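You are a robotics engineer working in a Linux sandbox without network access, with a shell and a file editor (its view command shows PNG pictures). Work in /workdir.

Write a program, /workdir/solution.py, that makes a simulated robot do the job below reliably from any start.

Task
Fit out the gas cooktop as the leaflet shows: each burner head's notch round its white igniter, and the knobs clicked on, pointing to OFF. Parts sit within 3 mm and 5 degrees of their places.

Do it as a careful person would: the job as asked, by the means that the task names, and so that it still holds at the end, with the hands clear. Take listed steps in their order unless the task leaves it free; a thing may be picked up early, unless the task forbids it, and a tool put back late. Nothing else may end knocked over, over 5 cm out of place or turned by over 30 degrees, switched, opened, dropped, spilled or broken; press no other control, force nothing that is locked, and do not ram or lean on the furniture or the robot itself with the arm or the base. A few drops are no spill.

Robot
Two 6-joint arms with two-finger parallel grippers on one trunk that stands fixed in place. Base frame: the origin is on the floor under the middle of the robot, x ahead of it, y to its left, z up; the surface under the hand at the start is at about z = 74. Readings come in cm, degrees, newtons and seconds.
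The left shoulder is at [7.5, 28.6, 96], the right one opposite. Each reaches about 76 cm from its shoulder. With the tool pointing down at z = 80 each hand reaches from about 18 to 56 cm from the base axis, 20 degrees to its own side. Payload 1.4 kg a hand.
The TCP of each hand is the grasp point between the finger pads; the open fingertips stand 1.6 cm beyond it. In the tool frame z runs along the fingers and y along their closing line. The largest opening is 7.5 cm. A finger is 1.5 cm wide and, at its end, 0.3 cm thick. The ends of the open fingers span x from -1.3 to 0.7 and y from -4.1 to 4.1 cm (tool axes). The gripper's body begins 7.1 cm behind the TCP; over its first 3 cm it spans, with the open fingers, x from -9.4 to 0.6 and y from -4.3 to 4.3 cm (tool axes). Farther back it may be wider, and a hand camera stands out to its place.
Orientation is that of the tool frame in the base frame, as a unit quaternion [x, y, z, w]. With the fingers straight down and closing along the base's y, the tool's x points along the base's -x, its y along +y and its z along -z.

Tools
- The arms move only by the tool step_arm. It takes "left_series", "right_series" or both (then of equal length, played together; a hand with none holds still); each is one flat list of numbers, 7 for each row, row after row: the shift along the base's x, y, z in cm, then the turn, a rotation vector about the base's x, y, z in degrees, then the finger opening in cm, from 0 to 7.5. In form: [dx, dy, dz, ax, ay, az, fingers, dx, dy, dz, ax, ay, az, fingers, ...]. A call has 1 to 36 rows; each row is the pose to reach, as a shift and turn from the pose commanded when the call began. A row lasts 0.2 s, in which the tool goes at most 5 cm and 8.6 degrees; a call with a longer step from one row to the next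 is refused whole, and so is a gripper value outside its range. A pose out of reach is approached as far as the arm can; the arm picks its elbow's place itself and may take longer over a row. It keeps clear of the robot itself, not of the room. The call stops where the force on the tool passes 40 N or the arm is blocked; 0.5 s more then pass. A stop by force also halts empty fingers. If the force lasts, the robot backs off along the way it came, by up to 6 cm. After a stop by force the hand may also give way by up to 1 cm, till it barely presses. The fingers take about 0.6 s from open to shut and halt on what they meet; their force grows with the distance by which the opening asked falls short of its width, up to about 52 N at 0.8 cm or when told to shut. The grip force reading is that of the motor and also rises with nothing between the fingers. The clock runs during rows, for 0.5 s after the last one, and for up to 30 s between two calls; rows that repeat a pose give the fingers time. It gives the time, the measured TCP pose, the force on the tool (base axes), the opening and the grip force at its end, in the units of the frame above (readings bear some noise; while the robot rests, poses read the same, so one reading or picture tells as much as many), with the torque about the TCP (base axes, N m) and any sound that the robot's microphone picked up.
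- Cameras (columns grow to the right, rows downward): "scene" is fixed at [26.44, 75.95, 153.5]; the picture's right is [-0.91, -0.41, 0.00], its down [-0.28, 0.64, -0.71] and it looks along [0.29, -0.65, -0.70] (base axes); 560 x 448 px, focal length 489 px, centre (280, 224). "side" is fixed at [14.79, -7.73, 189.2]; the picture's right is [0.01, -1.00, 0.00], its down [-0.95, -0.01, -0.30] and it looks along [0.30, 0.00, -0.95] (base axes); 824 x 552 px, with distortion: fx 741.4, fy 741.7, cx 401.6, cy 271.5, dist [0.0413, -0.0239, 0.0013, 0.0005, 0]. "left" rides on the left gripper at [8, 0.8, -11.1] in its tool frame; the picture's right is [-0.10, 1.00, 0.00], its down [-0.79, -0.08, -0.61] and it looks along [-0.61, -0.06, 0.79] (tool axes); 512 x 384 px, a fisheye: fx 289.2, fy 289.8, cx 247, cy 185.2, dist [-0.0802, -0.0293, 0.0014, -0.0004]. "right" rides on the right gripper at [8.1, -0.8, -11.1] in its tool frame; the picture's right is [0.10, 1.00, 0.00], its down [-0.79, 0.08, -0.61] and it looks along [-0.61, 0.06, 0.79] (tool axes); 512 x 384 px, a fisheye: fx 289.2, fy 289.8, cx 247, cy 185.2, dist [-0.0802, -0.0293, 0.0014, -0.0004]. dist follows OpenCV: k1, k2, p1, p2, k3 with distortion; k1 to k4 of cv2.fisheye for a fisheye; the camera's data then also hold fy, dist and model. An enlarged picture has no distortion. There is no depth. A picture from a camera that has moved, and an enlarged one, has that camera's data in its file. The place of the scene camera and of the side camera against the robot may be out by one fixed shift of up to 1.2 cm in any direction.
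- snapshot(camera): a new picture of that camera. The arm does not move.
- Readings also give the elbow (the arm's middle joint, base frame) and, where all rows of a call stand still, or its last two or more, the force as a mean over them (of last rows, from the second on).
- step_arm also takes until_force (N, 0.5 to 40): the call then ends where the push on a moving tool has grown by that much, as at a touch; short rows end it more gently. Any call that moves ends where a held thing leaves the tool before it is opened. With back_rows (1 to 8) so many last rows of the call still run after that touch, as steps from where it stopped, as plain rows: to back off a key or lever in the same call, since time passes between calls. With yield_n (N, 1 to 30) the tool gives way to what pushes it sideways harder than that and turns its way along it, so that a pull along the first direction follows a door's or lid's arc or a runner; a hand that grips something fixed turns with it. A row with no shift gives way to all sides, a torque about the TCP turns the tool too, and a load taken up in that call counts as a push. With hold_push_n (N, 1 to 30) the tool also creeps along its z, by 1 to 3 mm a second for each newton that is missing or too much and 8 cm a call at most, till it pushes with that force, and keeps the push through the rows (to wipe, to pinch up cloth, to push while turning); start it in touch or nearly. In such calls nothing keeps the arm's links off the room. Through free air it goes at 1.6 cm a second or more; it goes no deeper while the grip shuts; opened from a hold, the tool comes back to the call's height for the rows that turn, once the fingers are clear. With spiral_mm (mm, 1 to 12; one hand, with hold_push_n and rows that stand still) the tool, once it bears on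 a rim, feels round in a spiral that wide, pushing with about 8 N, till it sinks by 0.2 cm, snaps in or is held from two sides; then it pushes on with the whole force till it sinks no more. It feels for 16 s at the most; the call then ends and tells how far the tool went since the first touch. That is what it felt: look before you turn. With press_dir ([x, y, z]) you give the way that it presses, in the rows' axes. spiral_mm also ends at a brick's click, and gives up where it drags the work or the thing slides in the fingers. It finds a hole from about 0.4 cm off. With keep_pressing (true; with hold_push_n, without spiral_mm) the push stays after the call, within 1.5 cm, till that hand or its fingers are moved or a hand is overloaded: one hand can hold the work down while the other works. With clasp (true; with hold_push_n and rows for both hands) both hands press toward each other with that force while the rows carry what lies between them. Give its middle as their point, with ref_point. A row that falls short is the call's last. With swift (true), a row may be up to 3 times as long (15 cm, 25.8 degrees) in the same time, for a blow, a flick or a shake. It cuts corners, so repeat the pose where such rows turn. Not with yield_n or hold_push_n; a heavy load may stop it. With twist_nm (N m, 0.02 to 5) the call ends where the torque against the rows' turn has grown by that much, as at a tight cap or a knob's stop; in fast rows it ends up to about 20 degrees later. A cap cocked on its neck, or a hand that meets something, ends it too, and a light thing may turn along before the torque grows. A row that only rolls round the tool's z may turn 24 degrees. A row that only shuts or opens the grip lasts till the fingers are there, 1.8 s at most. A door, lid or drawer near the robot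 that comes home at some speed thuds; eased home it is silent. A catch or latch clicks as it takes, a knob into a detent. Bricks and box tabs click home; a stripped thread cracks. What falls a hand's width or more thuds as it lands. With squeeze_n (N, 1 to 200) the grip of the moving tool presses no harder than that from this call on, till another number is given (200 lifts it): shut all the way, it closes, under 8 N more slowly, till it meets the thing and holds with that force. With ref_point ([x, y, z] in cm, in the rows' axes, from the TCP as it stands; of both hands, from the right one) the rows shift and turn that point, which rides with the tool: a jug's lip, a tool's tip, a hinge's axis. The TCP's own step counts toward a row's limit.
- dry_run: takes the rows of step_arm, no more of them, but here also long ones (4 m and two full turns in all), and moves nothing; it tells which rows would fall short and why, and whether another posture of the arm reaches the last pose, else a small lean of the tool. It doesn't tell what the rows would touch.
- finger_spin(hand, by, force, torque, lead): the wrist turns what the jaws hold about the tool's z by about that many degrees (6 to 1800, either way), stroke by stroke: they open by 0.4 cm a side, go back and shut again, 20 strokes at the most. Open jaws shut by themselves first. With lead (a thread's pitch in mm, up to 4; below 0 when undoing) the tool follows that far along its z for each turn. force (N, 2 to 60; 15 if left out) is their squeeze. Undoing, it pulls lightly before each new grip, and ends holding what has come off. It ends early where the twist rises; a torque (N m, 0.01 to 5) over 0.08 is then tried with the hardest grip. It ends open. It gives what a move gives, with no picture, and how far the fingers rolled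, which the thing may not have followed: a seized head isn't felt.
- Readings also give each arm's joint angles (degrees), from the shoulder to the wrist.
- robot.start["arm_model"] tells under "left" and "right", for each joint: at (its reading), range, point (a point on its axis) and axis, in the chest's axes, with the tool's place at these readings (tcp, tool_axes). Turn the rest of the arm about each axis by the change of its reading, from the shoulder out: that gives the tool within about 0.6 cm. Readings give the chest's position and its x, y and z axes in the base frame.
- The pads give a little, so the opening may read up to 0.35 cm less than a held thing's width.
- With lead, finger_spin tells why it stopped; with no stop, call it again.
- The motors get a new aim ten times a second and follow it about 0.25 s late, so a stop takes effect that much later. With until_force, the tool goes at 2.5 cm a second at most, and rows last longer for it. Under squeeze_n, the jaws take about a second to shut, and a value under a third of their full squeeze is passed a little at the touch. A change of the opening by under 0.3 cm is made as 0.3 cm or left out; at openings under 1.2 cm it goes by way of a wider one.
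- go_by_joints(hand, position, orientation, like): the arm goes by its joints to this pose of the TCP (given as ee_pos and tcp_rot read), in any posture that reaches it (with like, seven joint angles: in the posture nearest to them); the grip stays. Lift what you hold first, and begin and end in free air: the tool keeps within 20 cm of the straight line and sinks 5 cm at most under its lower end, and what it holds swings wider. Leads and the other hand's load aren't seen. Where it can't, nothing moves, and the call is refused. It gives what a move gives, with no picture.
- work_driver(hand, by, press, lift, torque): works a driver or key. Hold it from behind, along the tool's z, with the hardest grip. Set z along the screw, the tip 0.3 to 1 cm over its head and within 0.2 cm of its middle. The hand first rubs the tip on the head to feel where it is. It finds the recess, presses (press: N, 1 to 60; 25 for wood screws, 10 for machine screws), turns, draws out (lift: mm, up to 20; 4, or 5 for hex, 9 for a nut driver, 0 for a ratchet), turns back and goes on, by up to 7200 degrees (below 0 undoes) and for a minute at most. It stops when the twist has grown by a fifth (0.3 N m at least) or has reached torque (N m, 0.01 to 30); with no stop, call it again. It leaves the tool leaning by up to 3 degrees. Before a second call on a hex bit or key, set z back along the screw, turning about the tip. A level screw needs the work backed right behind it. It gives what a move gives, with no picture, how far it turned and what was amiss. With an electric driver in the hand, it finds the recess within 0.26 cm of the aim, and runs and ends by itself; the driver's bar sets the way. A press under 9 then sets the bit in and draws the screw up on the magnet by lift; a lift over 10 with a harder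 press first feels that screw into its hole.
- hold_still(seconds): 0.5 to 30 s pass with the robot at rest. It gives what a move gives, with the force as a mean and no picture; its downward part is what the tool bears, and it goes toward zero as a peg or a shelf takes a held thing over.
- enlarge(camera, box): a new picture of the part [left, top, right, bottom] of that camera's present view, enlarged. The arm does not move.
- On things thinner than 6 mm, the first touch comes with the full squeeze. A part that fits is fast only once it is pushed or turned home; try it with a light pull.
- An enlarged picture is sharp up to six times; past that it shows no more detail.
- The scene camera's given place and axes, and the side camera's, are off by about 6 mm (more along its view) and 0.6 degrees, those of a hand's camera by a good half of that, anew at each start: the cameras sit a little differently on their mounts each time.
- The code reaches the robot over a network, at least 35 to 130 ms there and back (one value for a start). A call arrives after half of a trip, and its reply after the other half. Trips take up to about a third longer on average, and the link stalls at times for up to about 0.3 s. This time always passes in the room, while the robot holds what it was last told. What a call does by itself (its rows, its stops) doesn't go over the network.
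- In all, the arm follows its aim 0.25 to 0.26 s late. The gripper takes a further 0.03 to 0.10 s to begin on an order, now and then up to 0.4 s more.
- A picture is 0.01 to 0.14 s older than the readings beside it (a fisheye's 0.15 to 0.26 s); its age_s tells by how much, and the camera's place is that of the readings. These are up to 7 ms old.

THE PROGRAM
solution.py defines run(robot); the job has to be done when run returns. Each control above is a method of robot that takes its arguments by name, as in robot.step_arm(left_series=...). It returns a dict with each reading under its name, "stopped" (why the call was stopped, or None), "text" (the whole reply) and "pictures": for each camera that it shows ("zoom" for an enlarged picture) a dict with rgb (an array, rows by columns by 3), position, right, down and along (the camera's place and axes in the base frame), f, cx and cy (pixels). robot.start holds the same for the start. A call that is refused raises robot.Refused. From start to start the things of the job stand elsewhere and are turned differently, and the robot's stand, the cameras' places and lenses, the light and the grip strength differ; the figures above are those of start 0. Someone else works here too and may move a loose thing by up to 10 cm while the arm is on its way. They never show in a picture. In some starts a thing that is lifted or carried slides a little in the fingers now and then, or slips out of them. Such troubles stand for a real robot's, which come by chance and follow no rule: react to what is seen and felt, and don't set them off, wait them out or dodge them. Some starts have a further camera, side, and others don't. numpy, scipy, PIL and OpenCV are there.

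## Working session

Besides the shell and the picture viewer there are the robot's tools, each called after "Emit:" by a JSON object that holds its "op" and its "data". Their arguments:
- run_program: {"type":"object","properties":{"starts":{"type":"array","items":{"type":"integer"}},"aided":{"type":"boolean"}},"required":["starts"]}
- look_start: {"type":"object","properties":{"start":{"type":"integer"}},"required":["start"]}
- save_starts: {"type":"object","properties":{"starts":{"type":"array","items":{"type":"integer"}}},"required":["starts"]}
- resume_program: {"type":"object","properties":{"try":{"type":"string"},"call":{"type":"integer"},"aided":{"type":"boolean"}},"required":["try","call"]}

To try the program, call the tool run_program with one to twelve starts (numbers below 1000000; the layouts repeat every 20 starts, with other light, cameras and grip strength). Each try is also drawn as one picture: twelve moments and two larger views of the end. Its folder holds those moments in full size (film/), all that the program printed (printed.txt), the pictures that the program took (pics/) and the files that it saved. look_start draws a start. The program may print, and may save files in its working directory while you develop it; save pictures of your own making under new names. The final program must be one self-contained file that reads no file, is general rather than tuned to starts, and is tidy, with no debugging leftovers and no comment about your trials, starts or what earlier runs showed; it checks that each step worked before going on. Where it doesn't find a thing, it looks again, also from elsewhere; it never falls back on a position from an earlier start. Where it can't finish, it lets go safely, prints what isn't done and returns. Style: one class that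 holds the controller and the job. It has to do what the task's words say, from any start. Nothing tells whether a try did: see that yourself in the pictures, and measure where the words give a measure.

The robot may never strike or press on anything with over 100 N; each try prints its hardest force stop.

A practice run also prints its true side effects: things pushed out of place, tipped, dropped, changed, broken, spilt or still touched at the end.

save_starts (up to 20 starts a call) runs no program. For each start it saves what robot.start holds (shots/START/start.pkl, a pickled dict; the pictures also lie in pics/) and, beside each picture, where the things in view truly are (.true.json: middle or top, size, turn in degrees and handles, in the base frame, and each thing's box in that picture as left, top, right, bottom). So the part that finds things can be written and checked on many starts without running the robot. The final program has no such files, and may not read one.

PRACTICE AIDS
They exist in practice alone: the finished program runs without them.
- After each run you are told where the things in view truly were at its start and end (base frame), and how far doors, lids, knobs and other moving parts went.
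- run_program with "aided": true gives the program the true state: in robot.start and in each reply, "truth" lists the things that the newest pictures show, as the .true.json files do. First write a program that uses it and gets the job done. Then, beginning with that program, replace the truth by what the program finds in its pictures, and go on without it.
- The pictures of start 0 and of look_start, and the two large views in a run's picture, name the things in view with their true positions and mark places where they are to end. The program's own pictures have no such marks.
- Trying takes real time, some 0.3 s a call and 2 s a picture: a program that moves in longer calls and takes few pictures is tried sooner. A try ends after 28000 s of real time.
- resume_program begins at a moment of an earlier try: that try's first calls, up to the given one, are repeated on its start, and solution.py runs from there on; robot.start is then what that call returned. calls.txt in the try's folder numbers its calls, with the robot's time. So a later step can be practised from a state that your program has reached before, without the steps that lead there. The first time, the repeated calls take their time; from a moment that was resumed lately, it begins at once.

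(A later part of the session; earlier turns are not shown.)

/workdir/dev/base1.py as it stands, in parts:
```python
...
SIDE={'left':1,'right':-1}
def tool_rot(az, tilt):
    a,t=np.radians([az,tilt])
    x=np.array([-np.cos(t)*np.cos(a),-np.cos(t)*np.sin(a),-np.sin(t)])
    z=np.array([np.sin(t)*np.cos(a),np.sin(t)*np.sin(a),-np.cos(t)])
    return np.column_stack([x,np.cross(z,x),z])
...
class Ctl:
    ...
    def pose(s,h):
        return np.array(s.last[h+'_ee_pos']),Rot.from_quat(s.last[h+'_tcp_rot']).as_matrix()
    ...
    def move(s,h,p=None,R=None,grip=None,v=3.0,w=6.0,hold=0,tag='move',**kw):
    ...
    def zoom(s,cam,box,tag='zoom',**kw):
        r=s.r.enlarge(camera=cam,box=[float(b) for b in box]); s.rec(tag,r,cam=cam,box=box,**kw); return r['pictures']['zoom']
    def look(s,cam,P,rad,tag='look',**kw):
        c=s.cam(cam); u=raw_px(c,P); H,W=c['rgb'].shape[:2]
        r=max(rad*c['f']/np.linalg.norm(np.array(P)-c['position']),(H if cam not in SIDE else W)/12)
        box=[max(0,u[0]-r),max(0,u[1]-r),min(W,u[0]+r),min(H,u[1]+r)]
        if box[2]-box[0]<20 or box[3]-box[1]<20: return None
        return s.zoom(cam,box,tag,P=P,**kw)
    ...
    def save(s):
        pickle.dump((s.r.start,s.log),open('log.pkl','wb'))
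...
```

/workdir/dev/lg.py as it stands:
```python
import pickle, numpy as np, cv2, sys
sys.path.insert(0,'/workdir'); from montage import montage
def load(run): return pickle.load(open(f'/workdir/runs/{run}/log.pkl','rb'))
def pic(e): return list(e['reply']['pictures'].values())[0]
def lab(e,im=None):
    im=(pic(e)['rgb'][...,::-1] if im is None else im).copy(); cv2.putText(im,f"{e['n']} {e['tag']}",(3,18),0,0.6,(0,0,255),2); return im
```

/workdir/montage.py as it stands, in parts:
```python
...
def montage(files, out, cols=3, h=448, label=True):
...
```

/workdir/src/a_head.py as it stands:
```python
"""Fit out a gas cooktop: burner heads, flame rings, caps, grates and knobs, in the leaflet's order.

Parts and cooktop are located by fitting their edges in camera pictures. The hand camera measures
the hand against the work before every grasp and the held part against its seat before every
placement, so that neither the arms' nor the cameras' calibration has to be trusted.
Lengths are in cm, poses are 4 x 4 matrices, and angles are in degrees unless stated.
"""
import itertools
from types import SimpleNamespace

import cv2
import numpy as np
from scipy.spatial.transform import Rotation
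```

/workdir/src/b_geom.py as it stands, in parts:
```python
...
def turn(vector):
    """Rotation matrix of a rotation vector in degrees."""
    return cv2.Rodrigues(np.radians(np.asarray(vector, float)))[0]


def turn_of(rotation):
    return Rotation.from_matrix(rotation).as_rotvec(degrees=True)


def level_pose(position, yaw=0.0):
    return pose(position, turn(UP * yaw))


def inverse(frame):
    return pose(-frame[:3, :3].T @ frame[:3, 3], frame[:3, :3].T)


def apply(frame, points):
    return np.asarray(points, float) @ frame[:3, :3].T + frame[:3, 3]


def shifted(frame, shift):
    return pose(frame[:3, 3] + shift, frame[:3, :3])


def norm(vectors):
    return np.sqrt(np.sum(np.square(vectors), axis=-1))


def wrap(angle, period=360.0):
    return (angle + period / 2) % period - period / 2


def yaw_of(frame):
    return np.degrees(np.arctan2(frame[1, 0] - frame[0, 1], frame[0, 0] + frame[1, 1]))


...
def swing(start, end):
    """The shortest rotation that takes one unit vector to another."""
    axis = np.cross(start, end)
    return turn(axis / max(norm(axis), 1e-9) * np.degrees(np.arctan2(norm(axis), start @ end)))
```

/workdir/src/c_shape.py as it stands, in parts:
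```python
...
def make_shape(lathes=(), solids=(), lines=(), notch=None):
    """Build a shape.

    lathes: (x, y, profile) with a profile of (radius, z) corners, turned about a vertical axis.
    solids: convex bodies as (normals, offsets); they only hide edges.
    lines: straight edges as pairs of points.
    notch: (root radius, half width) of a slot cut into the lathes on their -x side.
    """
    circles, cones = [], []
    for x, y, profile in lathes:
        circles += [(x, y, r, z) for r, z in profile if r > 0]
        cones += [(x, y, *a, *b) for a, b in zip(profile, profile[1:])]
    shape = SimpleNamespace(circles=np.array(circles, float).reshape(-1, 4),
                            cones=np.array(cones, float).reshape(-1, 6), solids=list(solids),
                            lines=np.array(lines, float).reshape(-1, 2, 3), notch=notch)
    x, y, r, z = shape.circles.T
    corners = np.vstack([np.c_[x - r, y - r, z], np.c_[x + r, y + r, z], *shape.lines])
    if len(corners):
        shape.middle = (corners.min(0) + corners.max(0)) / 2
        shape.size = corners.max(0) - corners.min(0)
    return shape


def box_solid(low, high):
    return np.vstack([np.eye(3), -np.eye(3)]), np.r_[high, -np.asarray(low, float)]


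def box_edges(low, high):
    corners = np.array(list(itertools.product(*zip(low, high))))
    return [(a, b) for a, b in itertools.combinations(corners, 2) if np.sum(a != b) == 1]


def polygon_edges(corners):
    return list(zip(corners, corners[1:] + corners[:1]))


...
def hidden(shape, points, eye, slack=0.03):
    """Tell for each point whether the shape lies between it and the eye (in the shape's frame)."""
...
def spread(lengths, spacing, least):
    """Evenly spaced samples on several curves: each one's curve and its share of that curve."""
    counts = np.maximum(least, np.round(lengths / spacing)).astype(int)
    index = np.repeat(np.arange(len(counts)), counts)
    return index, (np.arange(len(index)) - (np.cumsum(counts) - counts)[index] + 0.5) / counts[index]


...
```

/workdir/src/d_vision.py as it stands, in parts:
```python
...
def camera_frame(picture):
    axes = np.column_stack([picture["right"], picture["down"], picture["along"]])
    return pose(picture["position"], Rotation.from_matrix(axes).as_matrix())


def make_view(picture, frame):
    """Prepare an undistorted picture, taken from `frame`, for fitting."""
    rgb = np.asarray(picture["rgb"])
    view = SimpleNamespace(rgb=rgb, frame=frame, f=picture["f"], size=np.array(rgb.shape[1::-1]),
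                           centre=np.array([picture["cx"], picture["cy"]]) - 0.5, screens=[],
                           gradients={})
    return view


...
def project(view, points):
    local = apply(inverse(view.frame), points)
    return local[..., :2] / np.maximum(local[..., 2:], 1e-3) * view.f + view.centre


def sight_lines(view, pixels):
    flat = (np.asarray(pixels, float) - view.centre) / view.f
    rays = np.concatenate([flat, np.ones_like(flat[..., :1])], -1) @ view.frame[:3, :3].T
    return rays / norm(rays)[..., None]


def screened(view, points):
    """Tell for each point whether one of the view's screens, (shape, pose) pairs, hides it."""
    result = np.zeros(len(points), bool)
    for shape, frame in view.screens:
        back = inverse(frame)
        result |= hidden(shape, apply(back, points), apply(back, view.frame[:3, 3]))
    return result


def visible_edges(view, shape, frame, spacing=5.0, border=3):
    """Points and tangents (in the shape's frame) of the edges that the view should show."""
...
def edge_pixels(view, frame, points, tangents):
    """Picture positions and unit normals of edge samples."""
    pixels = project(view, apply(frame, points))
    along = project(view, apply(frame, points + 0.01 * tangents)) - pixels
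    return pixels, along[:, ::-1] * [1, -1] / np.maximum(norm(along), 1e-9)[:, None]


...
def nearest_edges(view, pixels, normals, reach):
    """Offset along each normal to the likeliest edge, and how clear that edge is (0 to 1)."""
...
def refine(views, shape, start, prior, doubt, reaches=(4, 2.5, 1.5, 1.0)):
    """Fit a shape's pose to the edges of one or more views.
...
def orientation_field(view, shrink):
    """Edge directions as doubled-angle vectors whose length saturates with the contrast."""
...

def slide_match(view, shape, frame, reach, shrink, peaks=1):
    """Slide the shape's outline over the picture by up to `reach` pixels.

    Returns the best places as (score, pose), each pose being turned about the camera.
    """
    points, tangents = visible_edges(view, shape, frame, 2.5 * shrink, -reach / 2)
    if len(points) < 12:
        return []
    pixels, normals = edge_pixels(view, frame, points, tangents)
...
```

View /workdir/tmp/m.png

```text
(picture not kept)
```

```bash
cd /workdir && cat > dev/e4.py <<'E'
def run(robot):
    c=Ctl(robot)
    for h in SIDE:
        c.move(h,[20,40*SIDE[h],100],tool_rot(30*SIDE[h],0))
        c.move(h,[14,58*SIDE[h],97],tool_rot(70*SIDE[h],0))
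    for cam in ('scene','side'):
        if cam not in c.cams: continue
        c.look(cam,[57,0,77],34,'topall')
        c.look(cam,[78,0,88],38,'leaf')
        c.look(cam,[52,32,74],22,'strip')
    for h in SIDE:
        s=SIDE[h]
        c.move(h,[26,40*s,102],tool_rot(20*s,15))
        for az,tilt in ((-35*s,30),(-35*s,55),(10*s,30),(10*s,5)):
            a=np.radians(az)
            if c.move(h,[6+32*np.cos(a),30*s+32*np.sin(a),103],tool_rot(az,tilt)):
                c.zoom(h,[0,0,512,384],'full')
                c.zoom(h,[100,0,400,300],'mid')
        c.move(h,[14,58*s,97],tool_rot(70*s,0))
    c.save()
E
cat dev/base1.py dev/e4.py > solution.py
```

```text
(no output)
```

Emit:
{"op": "run_program", "data": {"starts": [9,15,4], "aided": true}}

```text
start 9: the program ran to its end; ended at 34 s after 32 calls; force stops 0; side effects: none; picture: runs/006_start9/film.png
truly, at the start (base frame, cm): large burner head middle [34.7, 0.4, 75.2], turned -126.0 degrees; large flame ring middle [27.9, -11.6, 74.7], turned -60.0 degrees; large burner cap middle [53.1, -38.2, 74.7], turned -111.0 degrees; burner grate middle [70.0, 32.3, 76.9], turned -38.0 degrees; small burner head middle [35.1, 24.2, 75.2], turned -15.0 degrees; small flame ring middle [46.3, -55.4, 74.7], turned -143.0 degrees; small burner cap middle [39.6, -44.1, 74.7], turned -162.0 degrees; burner grate middle [75.0, -49.7, 76.9], turned -155.0 degrees; control knob middle [68.2, -9.7, 75.2], turned -169.0 degrees; control knob middle [32.9, 9.1, 75.2], turned -93.0 degrees
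truly, at the end (base frame, cm): large burner head middle [34.7, 0.4, 75.2], turned -126.0 degrees; large flame ring middle [27.9, -11.6, 74.7], turned -60.0 degrees; large burner cap middle [53.1, -38.2, 74.7], turned -111.0 degrees; burner grate middle [70.0, 32.3, 76.9], turned -38.0 degrees; small burner head middle [35.1, 24.2, 75.2], turned -15.0 degrees; small flame ring middle [46.3, -55.4, 74.7], turned -143.0 degrees; small burner cap middle [39.6, -44.1, 74.7], turned -162.0 degrees; burner grate middle [75.0, -49.7, 76.9], turned -155.0 degrees; control knob middle [68.2, -9.7, 75.2], turned -169.0 degrees; control knob middle [32.9, 9.1, 75.2], turned -93.0 degrees

start 15: the program ran to its end; ended at 34 s after 32 calls; force stops 0; side effects: none; picture: runs/006_start15/film.png
truly, at the start (base frame, cm): large burner head middle [38.7, -6.9, 75.2], turned -162.0 degrees; large flame ring middle [33.4, -33.3, 74.7], turned 47.0 degrees; large burner cap middle [35.9, -16.3, 74.7], turned 115.0 degrees; burner grate middle [77.3, 26.4, 76.9], turned 95.0 degrees; small burner head middle [35.5, 6.1, 75.2], turned -135.0 degrees; small flame ring middle [40.0, -47.6, 74.7], turned 61.0 degrees; small burner cap middle [58.3, -37.6, 74.7], turned 80.0 degrees; burner grate middle [74.8, -45.6, 76.9], turned -53.0 degrees; control knob middle [58.8, 22.5, 75.2], turned -104.0 degrees; control knob middle [46.2, 19.2, 75.2], turned -5.0 degrees
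truly, at the end (base frame, cm): large burner head middle [38.7, -6.9, 75.2], turned -162.0 degrees; large flame ring middle [33.4, -33.3, 74.7], turned 47.0 degrees; large burner cap middle [35.9, -16.3, 74.7], turned 115.0 degrees; burner grate middle [77.3, 26.4, 76.9], turned 95.0 degrees; small burner head middle [35.5, 6.1, 75.2], turned -135.0 degrees; small flame ring middle [40.0, -47.6, 74.7], turned 61.0 degrees; small burner cap middle [58.3, -37.6, 74.7], turned 80.0 degrees; burner grate middle [74.8, -45.6, 76.9], turned -53.0 degrees; control knob middle [58.8, 22.5, 75.2], turned -104.0 degrees; control knob middle [46.2, 19.2, 75.2], turned -5.0 degrees

start 4: the program ran to its end; ended at 33 s after 32 calls; force stops 0; side effects: none; picture: runs/006_start4/film.png
truly, at the start (base frame, cm): large burner head middle [42.8, 28.2, 75.3], turned 162.0 degrees; large flame ring middle [56.8, -37.1, 74.7], turned -85.0 degrees; large burner cap middle [61.2, -46.4, 74.7], turned -100.0 degrees; burner grate middle [74.4, 44.0, 76.9], turned -69.0 degrees; small burner head middle [31.0, 36.1, 75.2], turned 138.0 degrees; small flame ring middle [55.2, -20.4, 74.7], turned 159.0 degrees; small burner cap middle [37.5, -1.7, 74.7], turned 143.0 degrees; burner grate middle [76.6, -28.4, 76.9], turned -84.0 degrees; control knob middle [38.3, 11.6, 75.2], turned 117.0 degrees; control knob middle [49.3, 47.4, 75.2], turned 43.0 degrees
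truly, at the end (base frame, cm): large burner head middle [42.8, 28.2, 75.3], turned 162.0 degrees; large flame ring middle [56.8, -37.1, 74.7], turned -85.0 degrees; large burner cap middle [61.2, -46.4, 74.7], turned -100.0 degrees; burner grate middle [74.4, 44.0, 76.9], turned -69.0 degrees; small burner head middle [31.0, 36.1, 75.2], turned 138.0 degrees; small flame ring middle [55.2, -20.4, 74.7], turned 159.0 degrees; small burner cap middle [37.5, -1.7, 74.7], turned 143.0 degrees; burner grate middle [76.6, -28.4, 76.9], turned -84.0 degrees; control knob middle [38.3, 11.6, 75.2], turned 117.0 degrees; control knob middle [49.3, 47.4, 75.2], turned 43.0 degrees
```

```bash
cd /workdir && python3 - <<'E'
import sys; sys.path.insert(0,'/workdir/dev')
from lg import *
st,log=load('006_start15')
es=[e for e in log if e['tag'] in('leaf','strip')]
st,log2=load('006_start9')
es2=[e for e in log2 if e['tag'] in('full','mid')]
print([(e['n'],e['tag'],pic(e)['rgb'].shape,round(pic(e)['f'])) for e in es+es2])
montage([lab(es[0]),lab(es[1]),lab(es[3])]+[lab(es2[i]) for i in (1,3,4)],'tmp/m.png',3,448)
E
```

```text
[(6, 'leaf', (448, 560, 3), 798), (7, 'strip', (448, 560, 3), 1460), (9, 'leaf', (549, 824, 3), 1197), (10, 'strip', (549, 824, 3), 1531), (13, 'full', (512, 512, 3), 119), (14, 'mid', (512, 512, 3), 324), (16, 'full', (512, 512, 3), 119), (17, 'mid', (512, 512, 3), 324), (19, 'full', (512, 512, 3), 119), (20, 'mid', (512, 512, 3), 324), (24, 'full', (512, 512, 3), 119), (25, 'mid', (512, 512, 3), 324), (27, 'full', (512, 512, 3), 119), (28, 'mid', (512, 512, 3), 324), (30, 'full', (512, 512, 3), 119), (31, 'mid', (512, 512, 3), 324)]
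```

View /workdir/tmp/m.png

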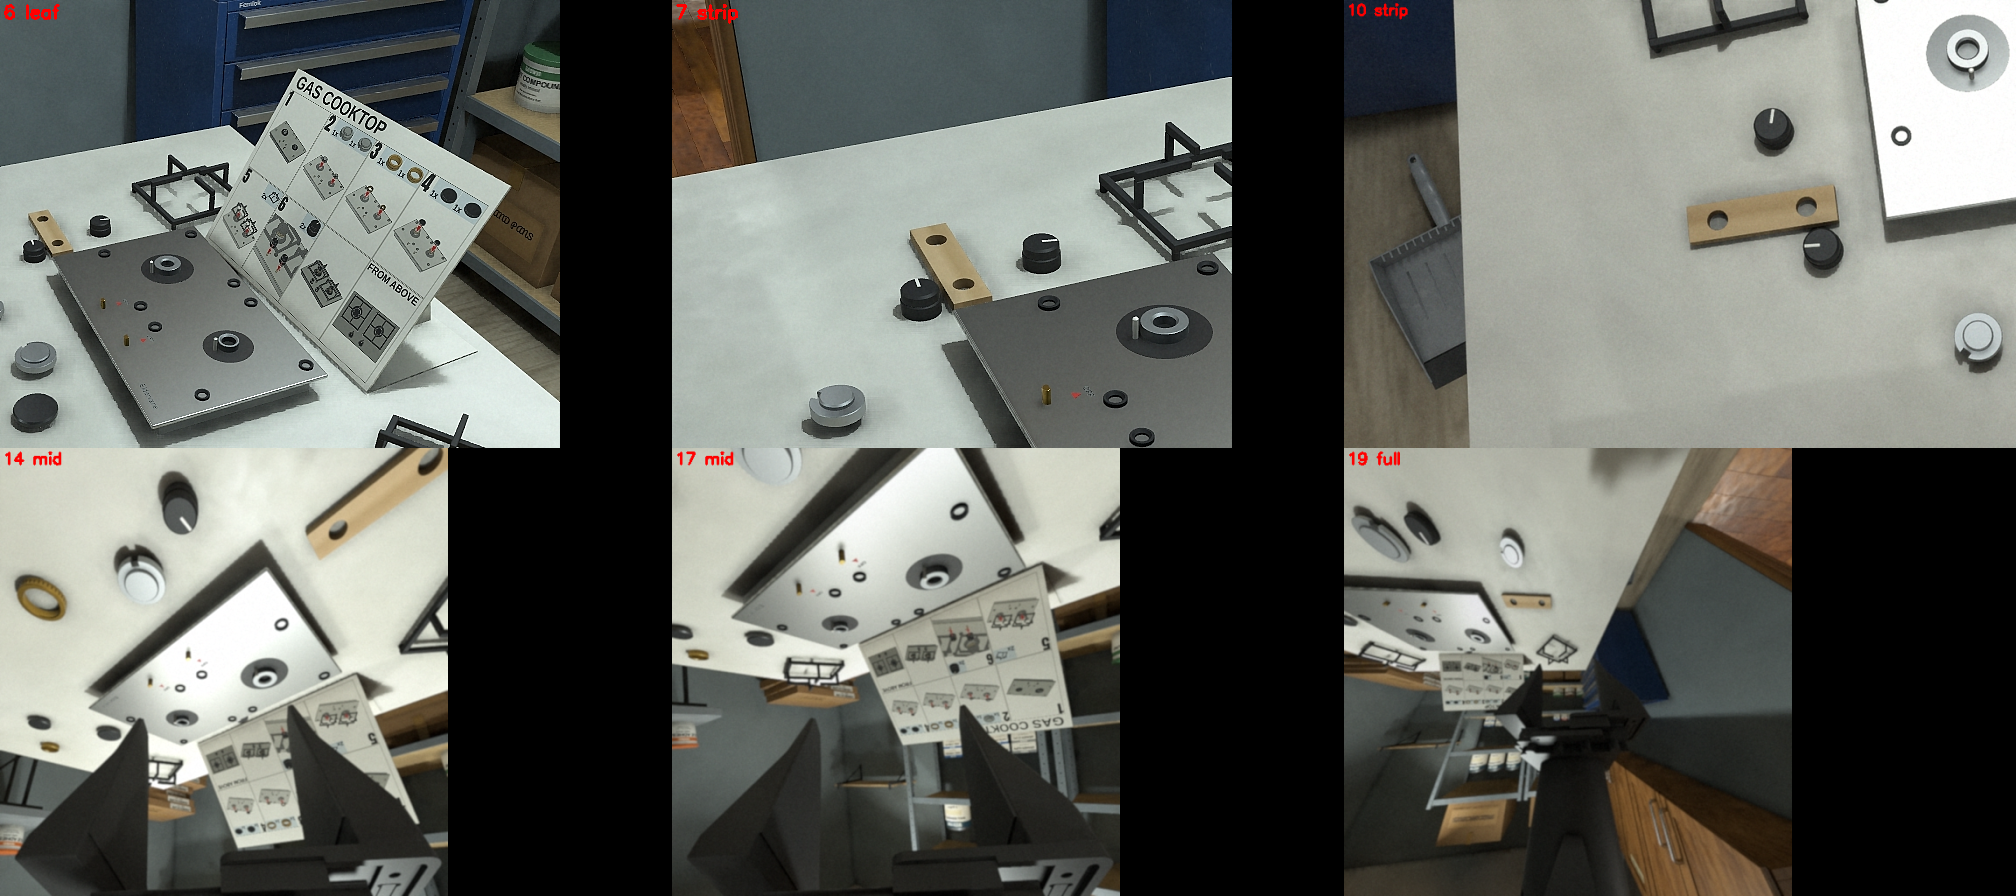

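```bash
cd /workdir && python3 - <<'E'
s=open('src/d_vision.py').read()
s=s[:s.index('def slide_match')]
s=s.replace('''    view = SimpleNamespace(rgb=rgb, frame=frame, f=picture["f"], size=np.array(rgb.shape[1::-1]),
                           centre=np.array([picture["cx"], picture["cy"]]) - 0.5, screens=[],
                           gradients={})
    return view
''','''    return SimpleNamespace(rgb=rgb, frame=frame, f=picture["f"], size=np.array(rgb.shape[1::-1]),
                           centre=np.array([picture["cx"], picture["cy"]]) - 0.5,
                           screens=list(screens), gradients={})
''').replace('def make_view(picture, frame):','def make_view(picture, frame, screens=()):').replace('''    """Prepare an undistorted picture, taken from `frame`, for fitting."""''','''    """Prepare an undistorted picture for fitting; screens are (shape, pose) pairs in the way."""''')
s=s.replace('''    """Tell for each point whether one of the view's screens, (shape, pose) pairs, hides it."""''','''    """Tell for each point whether one of the view's screens hides it."""''')
s+='''def slide_match(view, pixels, normals, reach, shrink, peaks=1):
    """Slide edge samples over the picture by up to `reach` pixels; give the best (score, shift)."""
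    span = int(reach / shrink) + 1
    field = orientation_field(view, shrink)
    cells = np.round((pixels + 0.5) / shrink - 0.5).astype(int)
    keep = np.all((cells > -span) & (cells < np.array(field.shape[1::-1]) + span), 1)
    if keep.sum() < 12:
        return []
    cells, normals = cells[keep] + 2 * span, normals[keep]
    low, high = cells.min(0), cells.max(0) + 1
    template = np.zeros((*(high - low)[::-1], 2), np.float32)
    template[cells[:, 1] - low[1], cells[:, 0] - low[0]] = np.c_[
        normals[:, 0] ** 2 - normals[:, 1] ** 2, 2 * normals.prod(1)]
    field = cv2.copyMakeBorder(field, *[2 * span] * 4, cv2.BORDER_CONSTANT)
    window = field[low[1] - span:high[1] + span, low[0] - span:high[0] + span]
    scores = cv2.matchTemplate(window, template, cv2.TM_CCORR) / np.sum(template ** 2)
    found = []
    for _ in range(peaks):
        _, score, _, place = cv2.minMaxLoc(scores)
        cv2.circle(scores, place, 5, -1.0, -1)
        found.append((score, (np.array(place) - span) * shrink))
    return found


def find(views, shape, guess, doubt, tries=40):
    """Fit a shape that may lie well off the guess: by some 2.5 times the doubt.

    The first view is searched with outlines of varied distance and orientation; the best of
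    these are refined in all views.
    """
    view, doubt = views[0], np.asarray(doubt, float)
    eye = view.frame[:3, 3]
    sight = apply(guess, shape.middle) - eye
    reach = 2.5 * doubt[:3].max() * view.f / min(norm(sight), 40) + 6
    reach = min(reach, 0.3 * view.size.min())
    shrink = int(np.clip(reach / 20, 2, 5))
    points, tangents = visible_edges(view, shape, guess, 2.0 * shrink, -reach / 2)
    matches = []
    for draw in np.random.default_rng(0).uniform(-2, 2, (tries if len(points) else 0, 6)) * doubt:
        frame = guess @ pose(draw[:3], turn(draw[3:]))
        pixels, normals = edge_pixels(view, frame, points, tangents)
        middle = pixels.mean(0)
        for score, shift in slide_match(view, pixels, normals, reach, shrink):
            rotation = swing(*sight_lines(view, [middle, middle + shift]))
            matches.append((score, pose(eye - rotation @ eye, rotation) @ frame))
    matches.sort(key=lambda match: -match[0])
    starts = [guess] + [frame for _, frame in matches[:4]]
    fits = [refine([view], shape, start, guess, doubt, (6, 4, 2.5, 1.5, 1.0)) for start in starts]
    best = max(fits, key=lambda fit: fit.score)
    return best if len(views) == 1 else refine(views, shape, best.pose, guess, doubt)


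def plan_view(view, centre, half_size, scale):
    """Redraw a picture as seen straight down from its camera, at `scale` pixels per cm."""
    eye = view.frame[:3, 3]
    size = int(2 * half_size * scale)
    picture = {"rgb": np.zeros((size, size, 3)), "f": scale * (eye[2] - centre[2]),
               "cx": size / 2 - scale * (centre[0] - eye[0]),
               "cy": size / 2 + scale * (centre[1] - eye[1])}
    plan = make_view(picture, pose(eye, np.diag([1.0, -1.0, -1.0])))
    rays = sight_lines(plan, np.dstack(np.meshgrid(np.arange(size), np.arange(size))))
    grid = project(view, eye + 100 * rays).astype(np.float32)
    plan.rgb = cv2.remap(view.rgb, grid, None, cv2.INTER_LINEAR, borderMode=cv2.BORDER_REPLICATE)
    return plan


def scan(plan, shape, frame, reach, peaks):
    """The likeliest (score, pose) of a shape within `reach` cm, sideways, of a pose."""
    points, tangents = visible_edges(plan, shape, frame, 3.0, -plan.size[0])
    scale = plan.f / (plan.frame[2, 3] - apply(frame, shape.middle)[2])
    matches = slide_match(plan, *edge_pixels(plan, frame, points, tangents), reach * scale, 2, peaks)
    return [(score, shifted(frame, np.r_[shift * [1, -1] / scale, 0])) for score, shift in matches]


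def best_yaw(view, shape, frame):
    """Turn a round shape to where its straight edges show best; give that pose and the evidence."""
    along = shape.lines[:, 1] - shape.lines[:, 0]
    index, share = spread(norm(along), 0.1, 2)
    points, tangents = shape.lines[index, 0] + along[index] * share[:, None], along[index]
    yaws = np.arange(0, 360, 2.0)
    rotations = Rotation.from_rotvec(yaws[:, None] * UP, degrees=True).as_matrix()
    eyes = np.repeat(apply(inverse(frame), view.frame[:3, 3]) @ rotations, len(points), 0)
    shown = ~hidden(shape, np.tile(points, (len(yaws), 1)), eyes)
    points, tangents = ((vectors @ rotations.transpose(0, 2, 1)).reshape(-1, 3)
                        for vectors in (points, tangents))
    shown &= ~screened(view, apply(frame, points))
    reach = max(1.2, 0.05 * view.f / norm(frame[:3, 3] - view.frame[:3, 3]))
    offset, clarity = nearest_edges(view, *edge_pixels(view, frame, points, tangents), reach)
    support = np.minimum(1.5 * clarity, 1) * np.exp(-0.5 * (offset / reach) ** 2)
    evidence = np.sum(((support - 0.3) * shown).reshape(len(yaws), -1), 1)
    yaw = yaws[np.argmax(evidence)]
    rival = evidence[np.abs(wrap(yaws - yaw)) > 30].max()
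    return frame @ level_pose((0, 0, 0), yaw), evidence.max() - max(rival, 0)
'''
open('src/d_vision.py','w').write(s)
s=open('src/a_head.py').read()
s=s.replace("from scipy.spatial.transform import Rotation","from scipy.spatial import ConvexHull\nfrom scipy.spatial.transform import Rotation")
open('src/a_head.py','w').write(s)
s=open('src/c_shape.py').read()
s=s.replace('''    if len(corners):
        shape.middle = (corners.min(0) + corners.max(0)) / 2
        shape.size = corners.max(0) - corners.min(0)
    return shape


def box_solid(low, high):
    return np.vstack([np.eye(3), -np.eye(3)]), np.r_[high, -np.asarray(low, float)]


def box_edges(low, high):
    corners = np.array(list(itertools.product(*zip(low, high))))
    return [(a, b) for a, b in itertools.combinations(corners, 2) if np.sum(a != b) == 1]
''','''    shape.corners = box_corners(corners.min(0), corners.max(0))
    shape.middle = shape.corners.mean(0)
    return shape


def box_corners(low, high):
    return np.array(list(itertools.product(*zip(low, high))), float)


def box_edges(low, high):
    return [(a, b) for a, b in itertools.combinations(box_corners(low, high), 2)
            if np.sum(a != b) == 1]


def hull_solid(corners):
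    faces = np.unique(ConvexHull(corners).equations.round(6), axis=0)
    return faces[:, :3], -faces[:, 3]
''').replace("    solids: convex bodies as (normals, offsets); they only hide edges.","    solids: convex bodies, each given by its corners; they only hide edges.").replace('''cones=np.array(cones, float).reshape(-1, 6), solids=list(solids),
''','''cones=np.array(cones, float).reshape(-1, 6),
                            solids=[hull_solid(corners) for corners in solids],
''').replace("*shape.lines])\n    shape.corners","*shape.lines, *solids])\n    shape.corners")
open('src/c_shape.py','w').write(s)
E
cat > src/e_models.py <<'E'


# ---------------------------------------------------------------------------------------------
# The cooktop, its parts and its surroundings
#
# The cooktop's frame lies on its plate, between the burners, with x to the back and y to the
# left. A part's frame lies at the middle of its foot and is parallel to the cooktop's when the
# part is in place. Obstacles are upright blocks: rows of x, y, half length, half width, corner
# radius and top.
# ---------------------------------------------------------------------------------------------

TABLE = 74.0
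PLATE = 3.4
BURNERS = {"large": (10.0, 0.0), "small": (-10.0, 0.6)}    # y, and by how much its radii are less
STEMS = [(-12.35, 4.5), (-12.35, -4.5)]
FEET = list(itertools.product((7.4, -7.4), repeat=2))


def make_kind(name, shape, width, height, grips, blocks=None, yaws=None):
    """A kind of part.

    grips: (x, y, fingertip height, cost) of the places where the fingers take it.
    yaws: the turns in which it fits its seat; any turn will do if left out.
    """
    return SimpleNamespace(name=name, shape=shape, width=width, height=height, grips=grips,
                           yaws=yaws, blocks=blocks or [(0, 0, 0, 0, width / 2, height)])


def head_kind(size):
    less = BURNERS[size][1]
    rim, boss, root, half = 2.8 - less, 2.0 - less, 2.2 - less, 0.45
    mouth = np.sqrt(rim ** 2 - half ** 2)
    notch = [(-mouth, half), (-root, half), (-root, -half), (-mouth, -half)]
    lines = [((*a, z), (*b, z)) for a, b in zip(notch, notch[1:]) for z in (1, 2)]
    lines += [((*corner, 1), (*corner, 2)) for corner in notch]
    profile = [(0, 0), (0.77, 0), (0.91, 0.14), (0.91, 1), (rim - 0.04, 1), (rim, 1.04),
               (rim, 1.95), (rim - 0.05, 2), (boss, 2), (boss, 2.35), (boss - 0.15, 2.5), (0, 2.5)]
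    shape = make_shape([(0, 0, profile)], lines=lines, notch=(root, half))
    return make_kind(size + " burner head", shape, 2 * rim, 2.5, [(0, 0, 0.7, 0)], yaws=[0])


def ring_kind(size):
    rim, bore = np.array([2.7, 2.065]) - BURNERS[size][1]
    profile = [(bore, 0.1), (bore + 0.1, 0), (rim, 0), (rim, 1.25), (rim - 0.05, 1.3),
               (bore + 0.1, 1.3), (bore, 1.2), (bore, 0.1)]
    return make_kind(size + " flame ring", make_shape([(0, 0, profile)]), 2 * rim, 1.3,
                     [(0, 0, 0.3, 0)])


def cap_kind(size):
    rim, plug = np.array([2.85, 2.01]) - BURNERS[size][1]
    profile = [(0, 0), (plug - 0.15, 0), (plug, 0.15), (plug, 0.6), (rim - 0.05, 0.6), (rim, 0.65),
               (rim, 1.2), (rim - 0.2, 1.4), (0, 1.4)]
    return make_kind(size + " burner cap", make_shape([(0, 0, profile)]), 2 * rim, 1.4,
                     [(0, 0, 0.4, 0)])


def knob_kind():
    profile = [(0, 0), (1.8, 0), (1.8, 1.25), (1.67, 1.39), (1.7, 1.45), (1.7, 2.2), (1.5, 2.4),
               (0, 2.4)]
    pointer = [(0.09, 0.145, 2.42), (1.52, 0.145, 2.42), (1.52, -0.145, 2.42), (0.09, -0.145, 2.42)]
    shape = make_shape([(0, 0, profile)], lines=polygon_edges(pointer))
    return make_kind("control knob", shape, 3.6, 2.4, [(0, 0, 0.35, 0), (0, 0, 1.4, 2)], yaws=[0])


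def grate_kind():
    quarter = [((7.03, -7.77, 1.0), (7.77, 7.77, 1.81)), ((7.03, -0.314, 1.81), (7.77, 0.314, 5.69)),
               ((1.84, -0.314, 4.81), (7.77, 0.314, 5.69))]
    boxes = [np.array(box) @ np.round(turn(UP * yaw)) for box in quarter for yaw in range(0, 360, 90)]
    feet = [(x, y, [(0, 0), (0.3, 0), (0.39, 0.1), (0.39, 1.0)]) for x, y in FEET]
    shape = make_shape(feet, [box_corners(*box) for box in boxes],
                       [edge for box in boxes for edge in box_edges(*box)])
    grips = [(-2.2, 0, 4.55, 0), (-3.8, 0, 4.55, 3)]
    blocks = [(0, 0, 7.8, 7.8, 0, 1.8), (0, 0, 7.8, 0.3, 0, 5.8), (0, 0, 0.3, 7.8, 0, 5.8)]
    return make_kind("burner grate", shape, 0.63, 5.8, grips, blocks, [0, 90, 180, 270])


def cooktop_kind(with_plate):
    """The cooktop; its plate's rounded border helps to find it but would blur a close fit."""
    lathes, lines, blocks = [], [], [(-3, 0, 12.05, 19.95, 0, 0.2)]
    cup = [(0.95, 0), (0.95, 0.36), (0.735, 0.36), (0.55, 0.18), (0.55, 0)]
    for y, less in BURNERS.values():
        lathes += [(0, y, [(4 - less, 0.02), (1.99 - less, 0.02), (1.99 - less, 1.05),
                           (1.95 - less, 1.09), (1.17, 1.09), (0.97, 0.89), (0.97, 0.02)]),
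                   (less - 2.6, y, [(0.247, 0.02), (0.247, 1.89), (0.14, 2), (0, 2)])]
        lathes += [(x, y + aside, cup) for x, aside in FEET]
        blocks += [(0, y, 0, 0, 2 - less, 1.1), (less - 2.6, y, 0, 0, 0.25, 2)]
    for x, y in STEMS:
        lathes.append((x, y, [(0.36, 0), (0.36, 1.38), (0, 1.38)]))
        lines.append(((x + 0.24, y - 0.26, 1.38), (x + 0.24, y + 0.26, 1.38)))
        lines += polygon_edges([(-10.22, y + 0.43, 0), (-9.47, y, 0), (-10.22, y - 0.43, 0)])
        blocks.append((x, y, 0, 0, 0.4, 1.4))
    if with_plate:
        lines += polygon_edges([(-15.05, 19.95, 0), (9.05, 19.95, 0), (9.05, -19.95, 0),
                                (-15.05, -19.95, 0)])
    return make_kind("cooktop", make_shape(lathes, lines=lines), 40, 2, [], blocks)


def strip_kind():
    box = (-2, -7.5, 0), (2, 7.5, 1.0)
    holes = [(0, y, [(1.05, 0), (1.05, 1.0)]) for y in (4.5, -4.5)]
    shape = make_shape(holes, [box_corners(*box)], box_edges(*box))
    return make_kind("wooden strip", shape, 15, 1.0, [], [(0, 0, 2, 7.5, 0, 1.0)], [0, 180])


def leaflet_kind():
    """The leaflet leans back from its foot, which lies on its frame's y axis."""
    half, length, lean = 21.0, 29.7, np.radians(20)
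    slope = np.array([np.sin(lean), 0, np.cos(lean)])
    corners = [slope * up + [0, y, 0] for y, up in ((half, 0), (half, length), (-half, length),
                                                     (-half, 0))]
    steps = [(up * slope[0] + 6, 0, 6, half, 0, (up + 6) * slope[2]) for up in range(0, 30, 6)]
    return make_kind("leaflet", make_shape(lines=polygon_edges(corners)), 2 * half, length, [], steps)


COOKTOP, COOKTOP_OUTLINE = cooktop_kind(False), cooktop_kind(True)
STRIP, LEAFLET, KNOB, GRATE = strip_kind(), leaflet_kind(), knob_kind(), grate_kind()
HEADS, RINGS, CAPS = ({size: make(size) for size in BURNERS}
                      for make in (head_kind, ring_kind, cap_kind))
ROUND_KINDS = [*HEADS.values(), *RINGS.values(), *CAPS.values(), KNOB]
E
cat > dev/env.py <<'E'
import sys,glob,time,pickle,os
sys.path.insert(0,'/workdir/dev'); sys.path.insert(0,'/workdir')
for _f in sorted(glob.glob('/workdir/src/*.py')): exec(compile(open(_f).read(),_f,'exec'))
from lg import *
np.set_printoptions(precision=2,suppress=True,linewidth=170)
def draw(view,shape,frame,im=None,col=(0,0,255),z=1):
    if im is None: im=cv2.resize(np.ascontiguousarray(view.rgb[...,::-1]),None,fx=z,fy=z,interpolation=cv2.INTER_CUBIC)
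    p,t=visible_edges(view,shape,frame,4)
    for u in project(view,apply(frame,p)):
        x,y=np.round((u+0.5)*z-0.5).astype(int); im[y:y+1+(z>1),x:x+1+(z>1)]=col
    return im
def text(im,s,y=16,col=(0,255,255)):
    cv2.putText(im,s,(3,y),0,0.55,(0,0,0),3); cv2.putText(im,s,(3,y),0,0.55,col,1); return im
E
cat > dev/t1.py <<'E'
exec(open('/workdir/dev/env.py').read())
ims=[]
for run in ('006_start15','006_start9','006_start4'):
    st,log=load(run)
    for e in log:
        if e['tag']=='topall':
            p=pic(e); v=make_view(p,camera_frame(p)); t=time.time()
            c=np.array([60,0,TABLE+PLATE]); pl=plan_view(v,c,42,7)
            m=max((m for y in range(-16,17,4) for m in scan(pl,COOKTOP_OUTLINE.shape,level_pose(c,y),20,1)),key=lambda m:m[0])
            t1=time.time()
            f=find([v],COOKTOP_OUTLINE.shape,m[1],[1,1,1.5,.7,.7,2],20)
            print(run,e['cam'],round(m[0],2),m[1][:3,3],yaw_of(m[1]).round(),'fit',round(f.score,2),f.pose[:3,3],turn_of(f.pose[:3,:3]),f.error,round(t1-t,2),round(time.time()-t1,2))
            ims.append(draw(v,COOKTOP_OUTLINE.shape,f.pose))
            pickle.dump(f.pose,open(f'/workdir/tmp/hob_{run}_{e["cam"]}.pkl','wb'))
montage(ims,'/workdir/tmp/m.png',3,400)
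E
python3 dev/t1.py
```

```text
006_start15 scene 0.61 [61.69 -7.32 77.4 ] 0.0 fit 0.78 [61.89 -7.15 77.31] [-0.07 -0.42  0.79] [0.07 0.14 0.12 0.1  0.13 0.08] 0.21 0.45
006_start15 side 0.78 [63.11 -7.36 77.4 ] 0.0 fit 0.77 [63.45 -7.53 76.99] [ 0.07  0.13 -0.27] [0.04 0.02 0.1  0.2  0.18 0.08] 0.19 0.49
006_start9 scene 0.76 [57.74 -7.64 77.4 ] 0.0 fit 0.79 [57.43 -7.55 76.9 ] [-0.13  0.09 -0.31] [0.05 0.01 0.09 0.17 0.15 0.09] 0.2 0.45
006_start9 side 0.8 [58.3  -7.38 77.4 ] 0.0 fit 0.78 [58.21 -7.53 77.58] [ 0.08  0.37 -0.31] [0.04 0.01 0.13 0.25 0.21 0.08] 0.19 0.44
006_start4 scene 0.47 [58.59  6.76 77.4 ] 0.0 fit 0.74 [59.35  4.82 78.86] [ 1.12 -0.27 -0.16] [0.07 0.14 0.13 0.11 0.14 0.08] 0.14 0.31
006_start4 side 0.79 [58.58  2.84 77.4 ] 0.0 fit 0.79 [58.65  2.77 77.15] [0.03 0.36 0.09] [0.05 0.03 0.14 0.19 0.18 0.07] 0.13 0.36
```

```bash
cd /workdir && cat > dev/t2.py <<'E'
exec(open('/workdir/dev/env.py').read())
from scipy.optimize import least_squares
def reg(run,e):
    p=pic(e); H=pickle.load(open(f'/workdir/tmp/hob_{run}_{e["cam"]}.pkl','rb'))
    return make_view(p,level_pose((0,0,PLATE))@inverse(H)@camera_frame(p))
st,log=load('006_start15')
E=[e for e in log if e['tag']=='leaf']; v=reg('006_start15',E[0])
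def corners(p):
    x,y,yaw,W,L,lean=p; s=np.array([np.sin(np.radians(lean)),0,np.cos(np.radians(lean))])
    return apply(level_pose((x,y,0),yaw),[s*L+[0,W/2,0],s*L+[0,-W/2,0],[0,-W/2,0]])
r=least_squares(lambda p:(project(v,corners(p))-[(298,69),(511,187),(366,392)]).ravel(),[12,0,0,42,30,20]); print(r.x,r.fun)
def rect(v,F,u,w,x0,x1,y0,y1,s):
    X,Y=np.meshgrid(np.arange(x0,x1,1/s),np.arange(y0,y1,1/s)); P=apply(F,X[...,None]*u+Y[...,None]*w)
    return cv2.remap(np.ascontiguousarray(v.rgb[...,::-1]),project(v,P).astype(np.float32),None,cv2.INTER_CUBIC)
x,y,yaw,W,L,lean=r.x; s=np.array([np.sin(np.radians(lean)),0,np.cos(np.radians(lean))])
ims=[rect(reg('006_start15',e),level_pose((x,y,0),yaw),np.array([0,-1.,0]),-s,-25,25,-35,3,16) for e in E]
for run in ('006_start15','006_start9','006_start4'):
    st,log=load(run)
    e=[e for e in log if e['tag']=='strip'][1]; v=reg(run,e)
    ims.append(rect(v,level_pose((-12,32,1.0),0),np.array([0,-1.,0]),np.array([-1.,0,0]),-12.5,12.5,-9.5,9.5,32))
montage(ims[:4],'/workdir/tmp/m.png',2,608)
E
python3 dev/t2.py
```

```text
[12.88 -0.5   3.99 42.41 30.06 30.46] [ 0. -0.  0. -0. -0.  0.]
```

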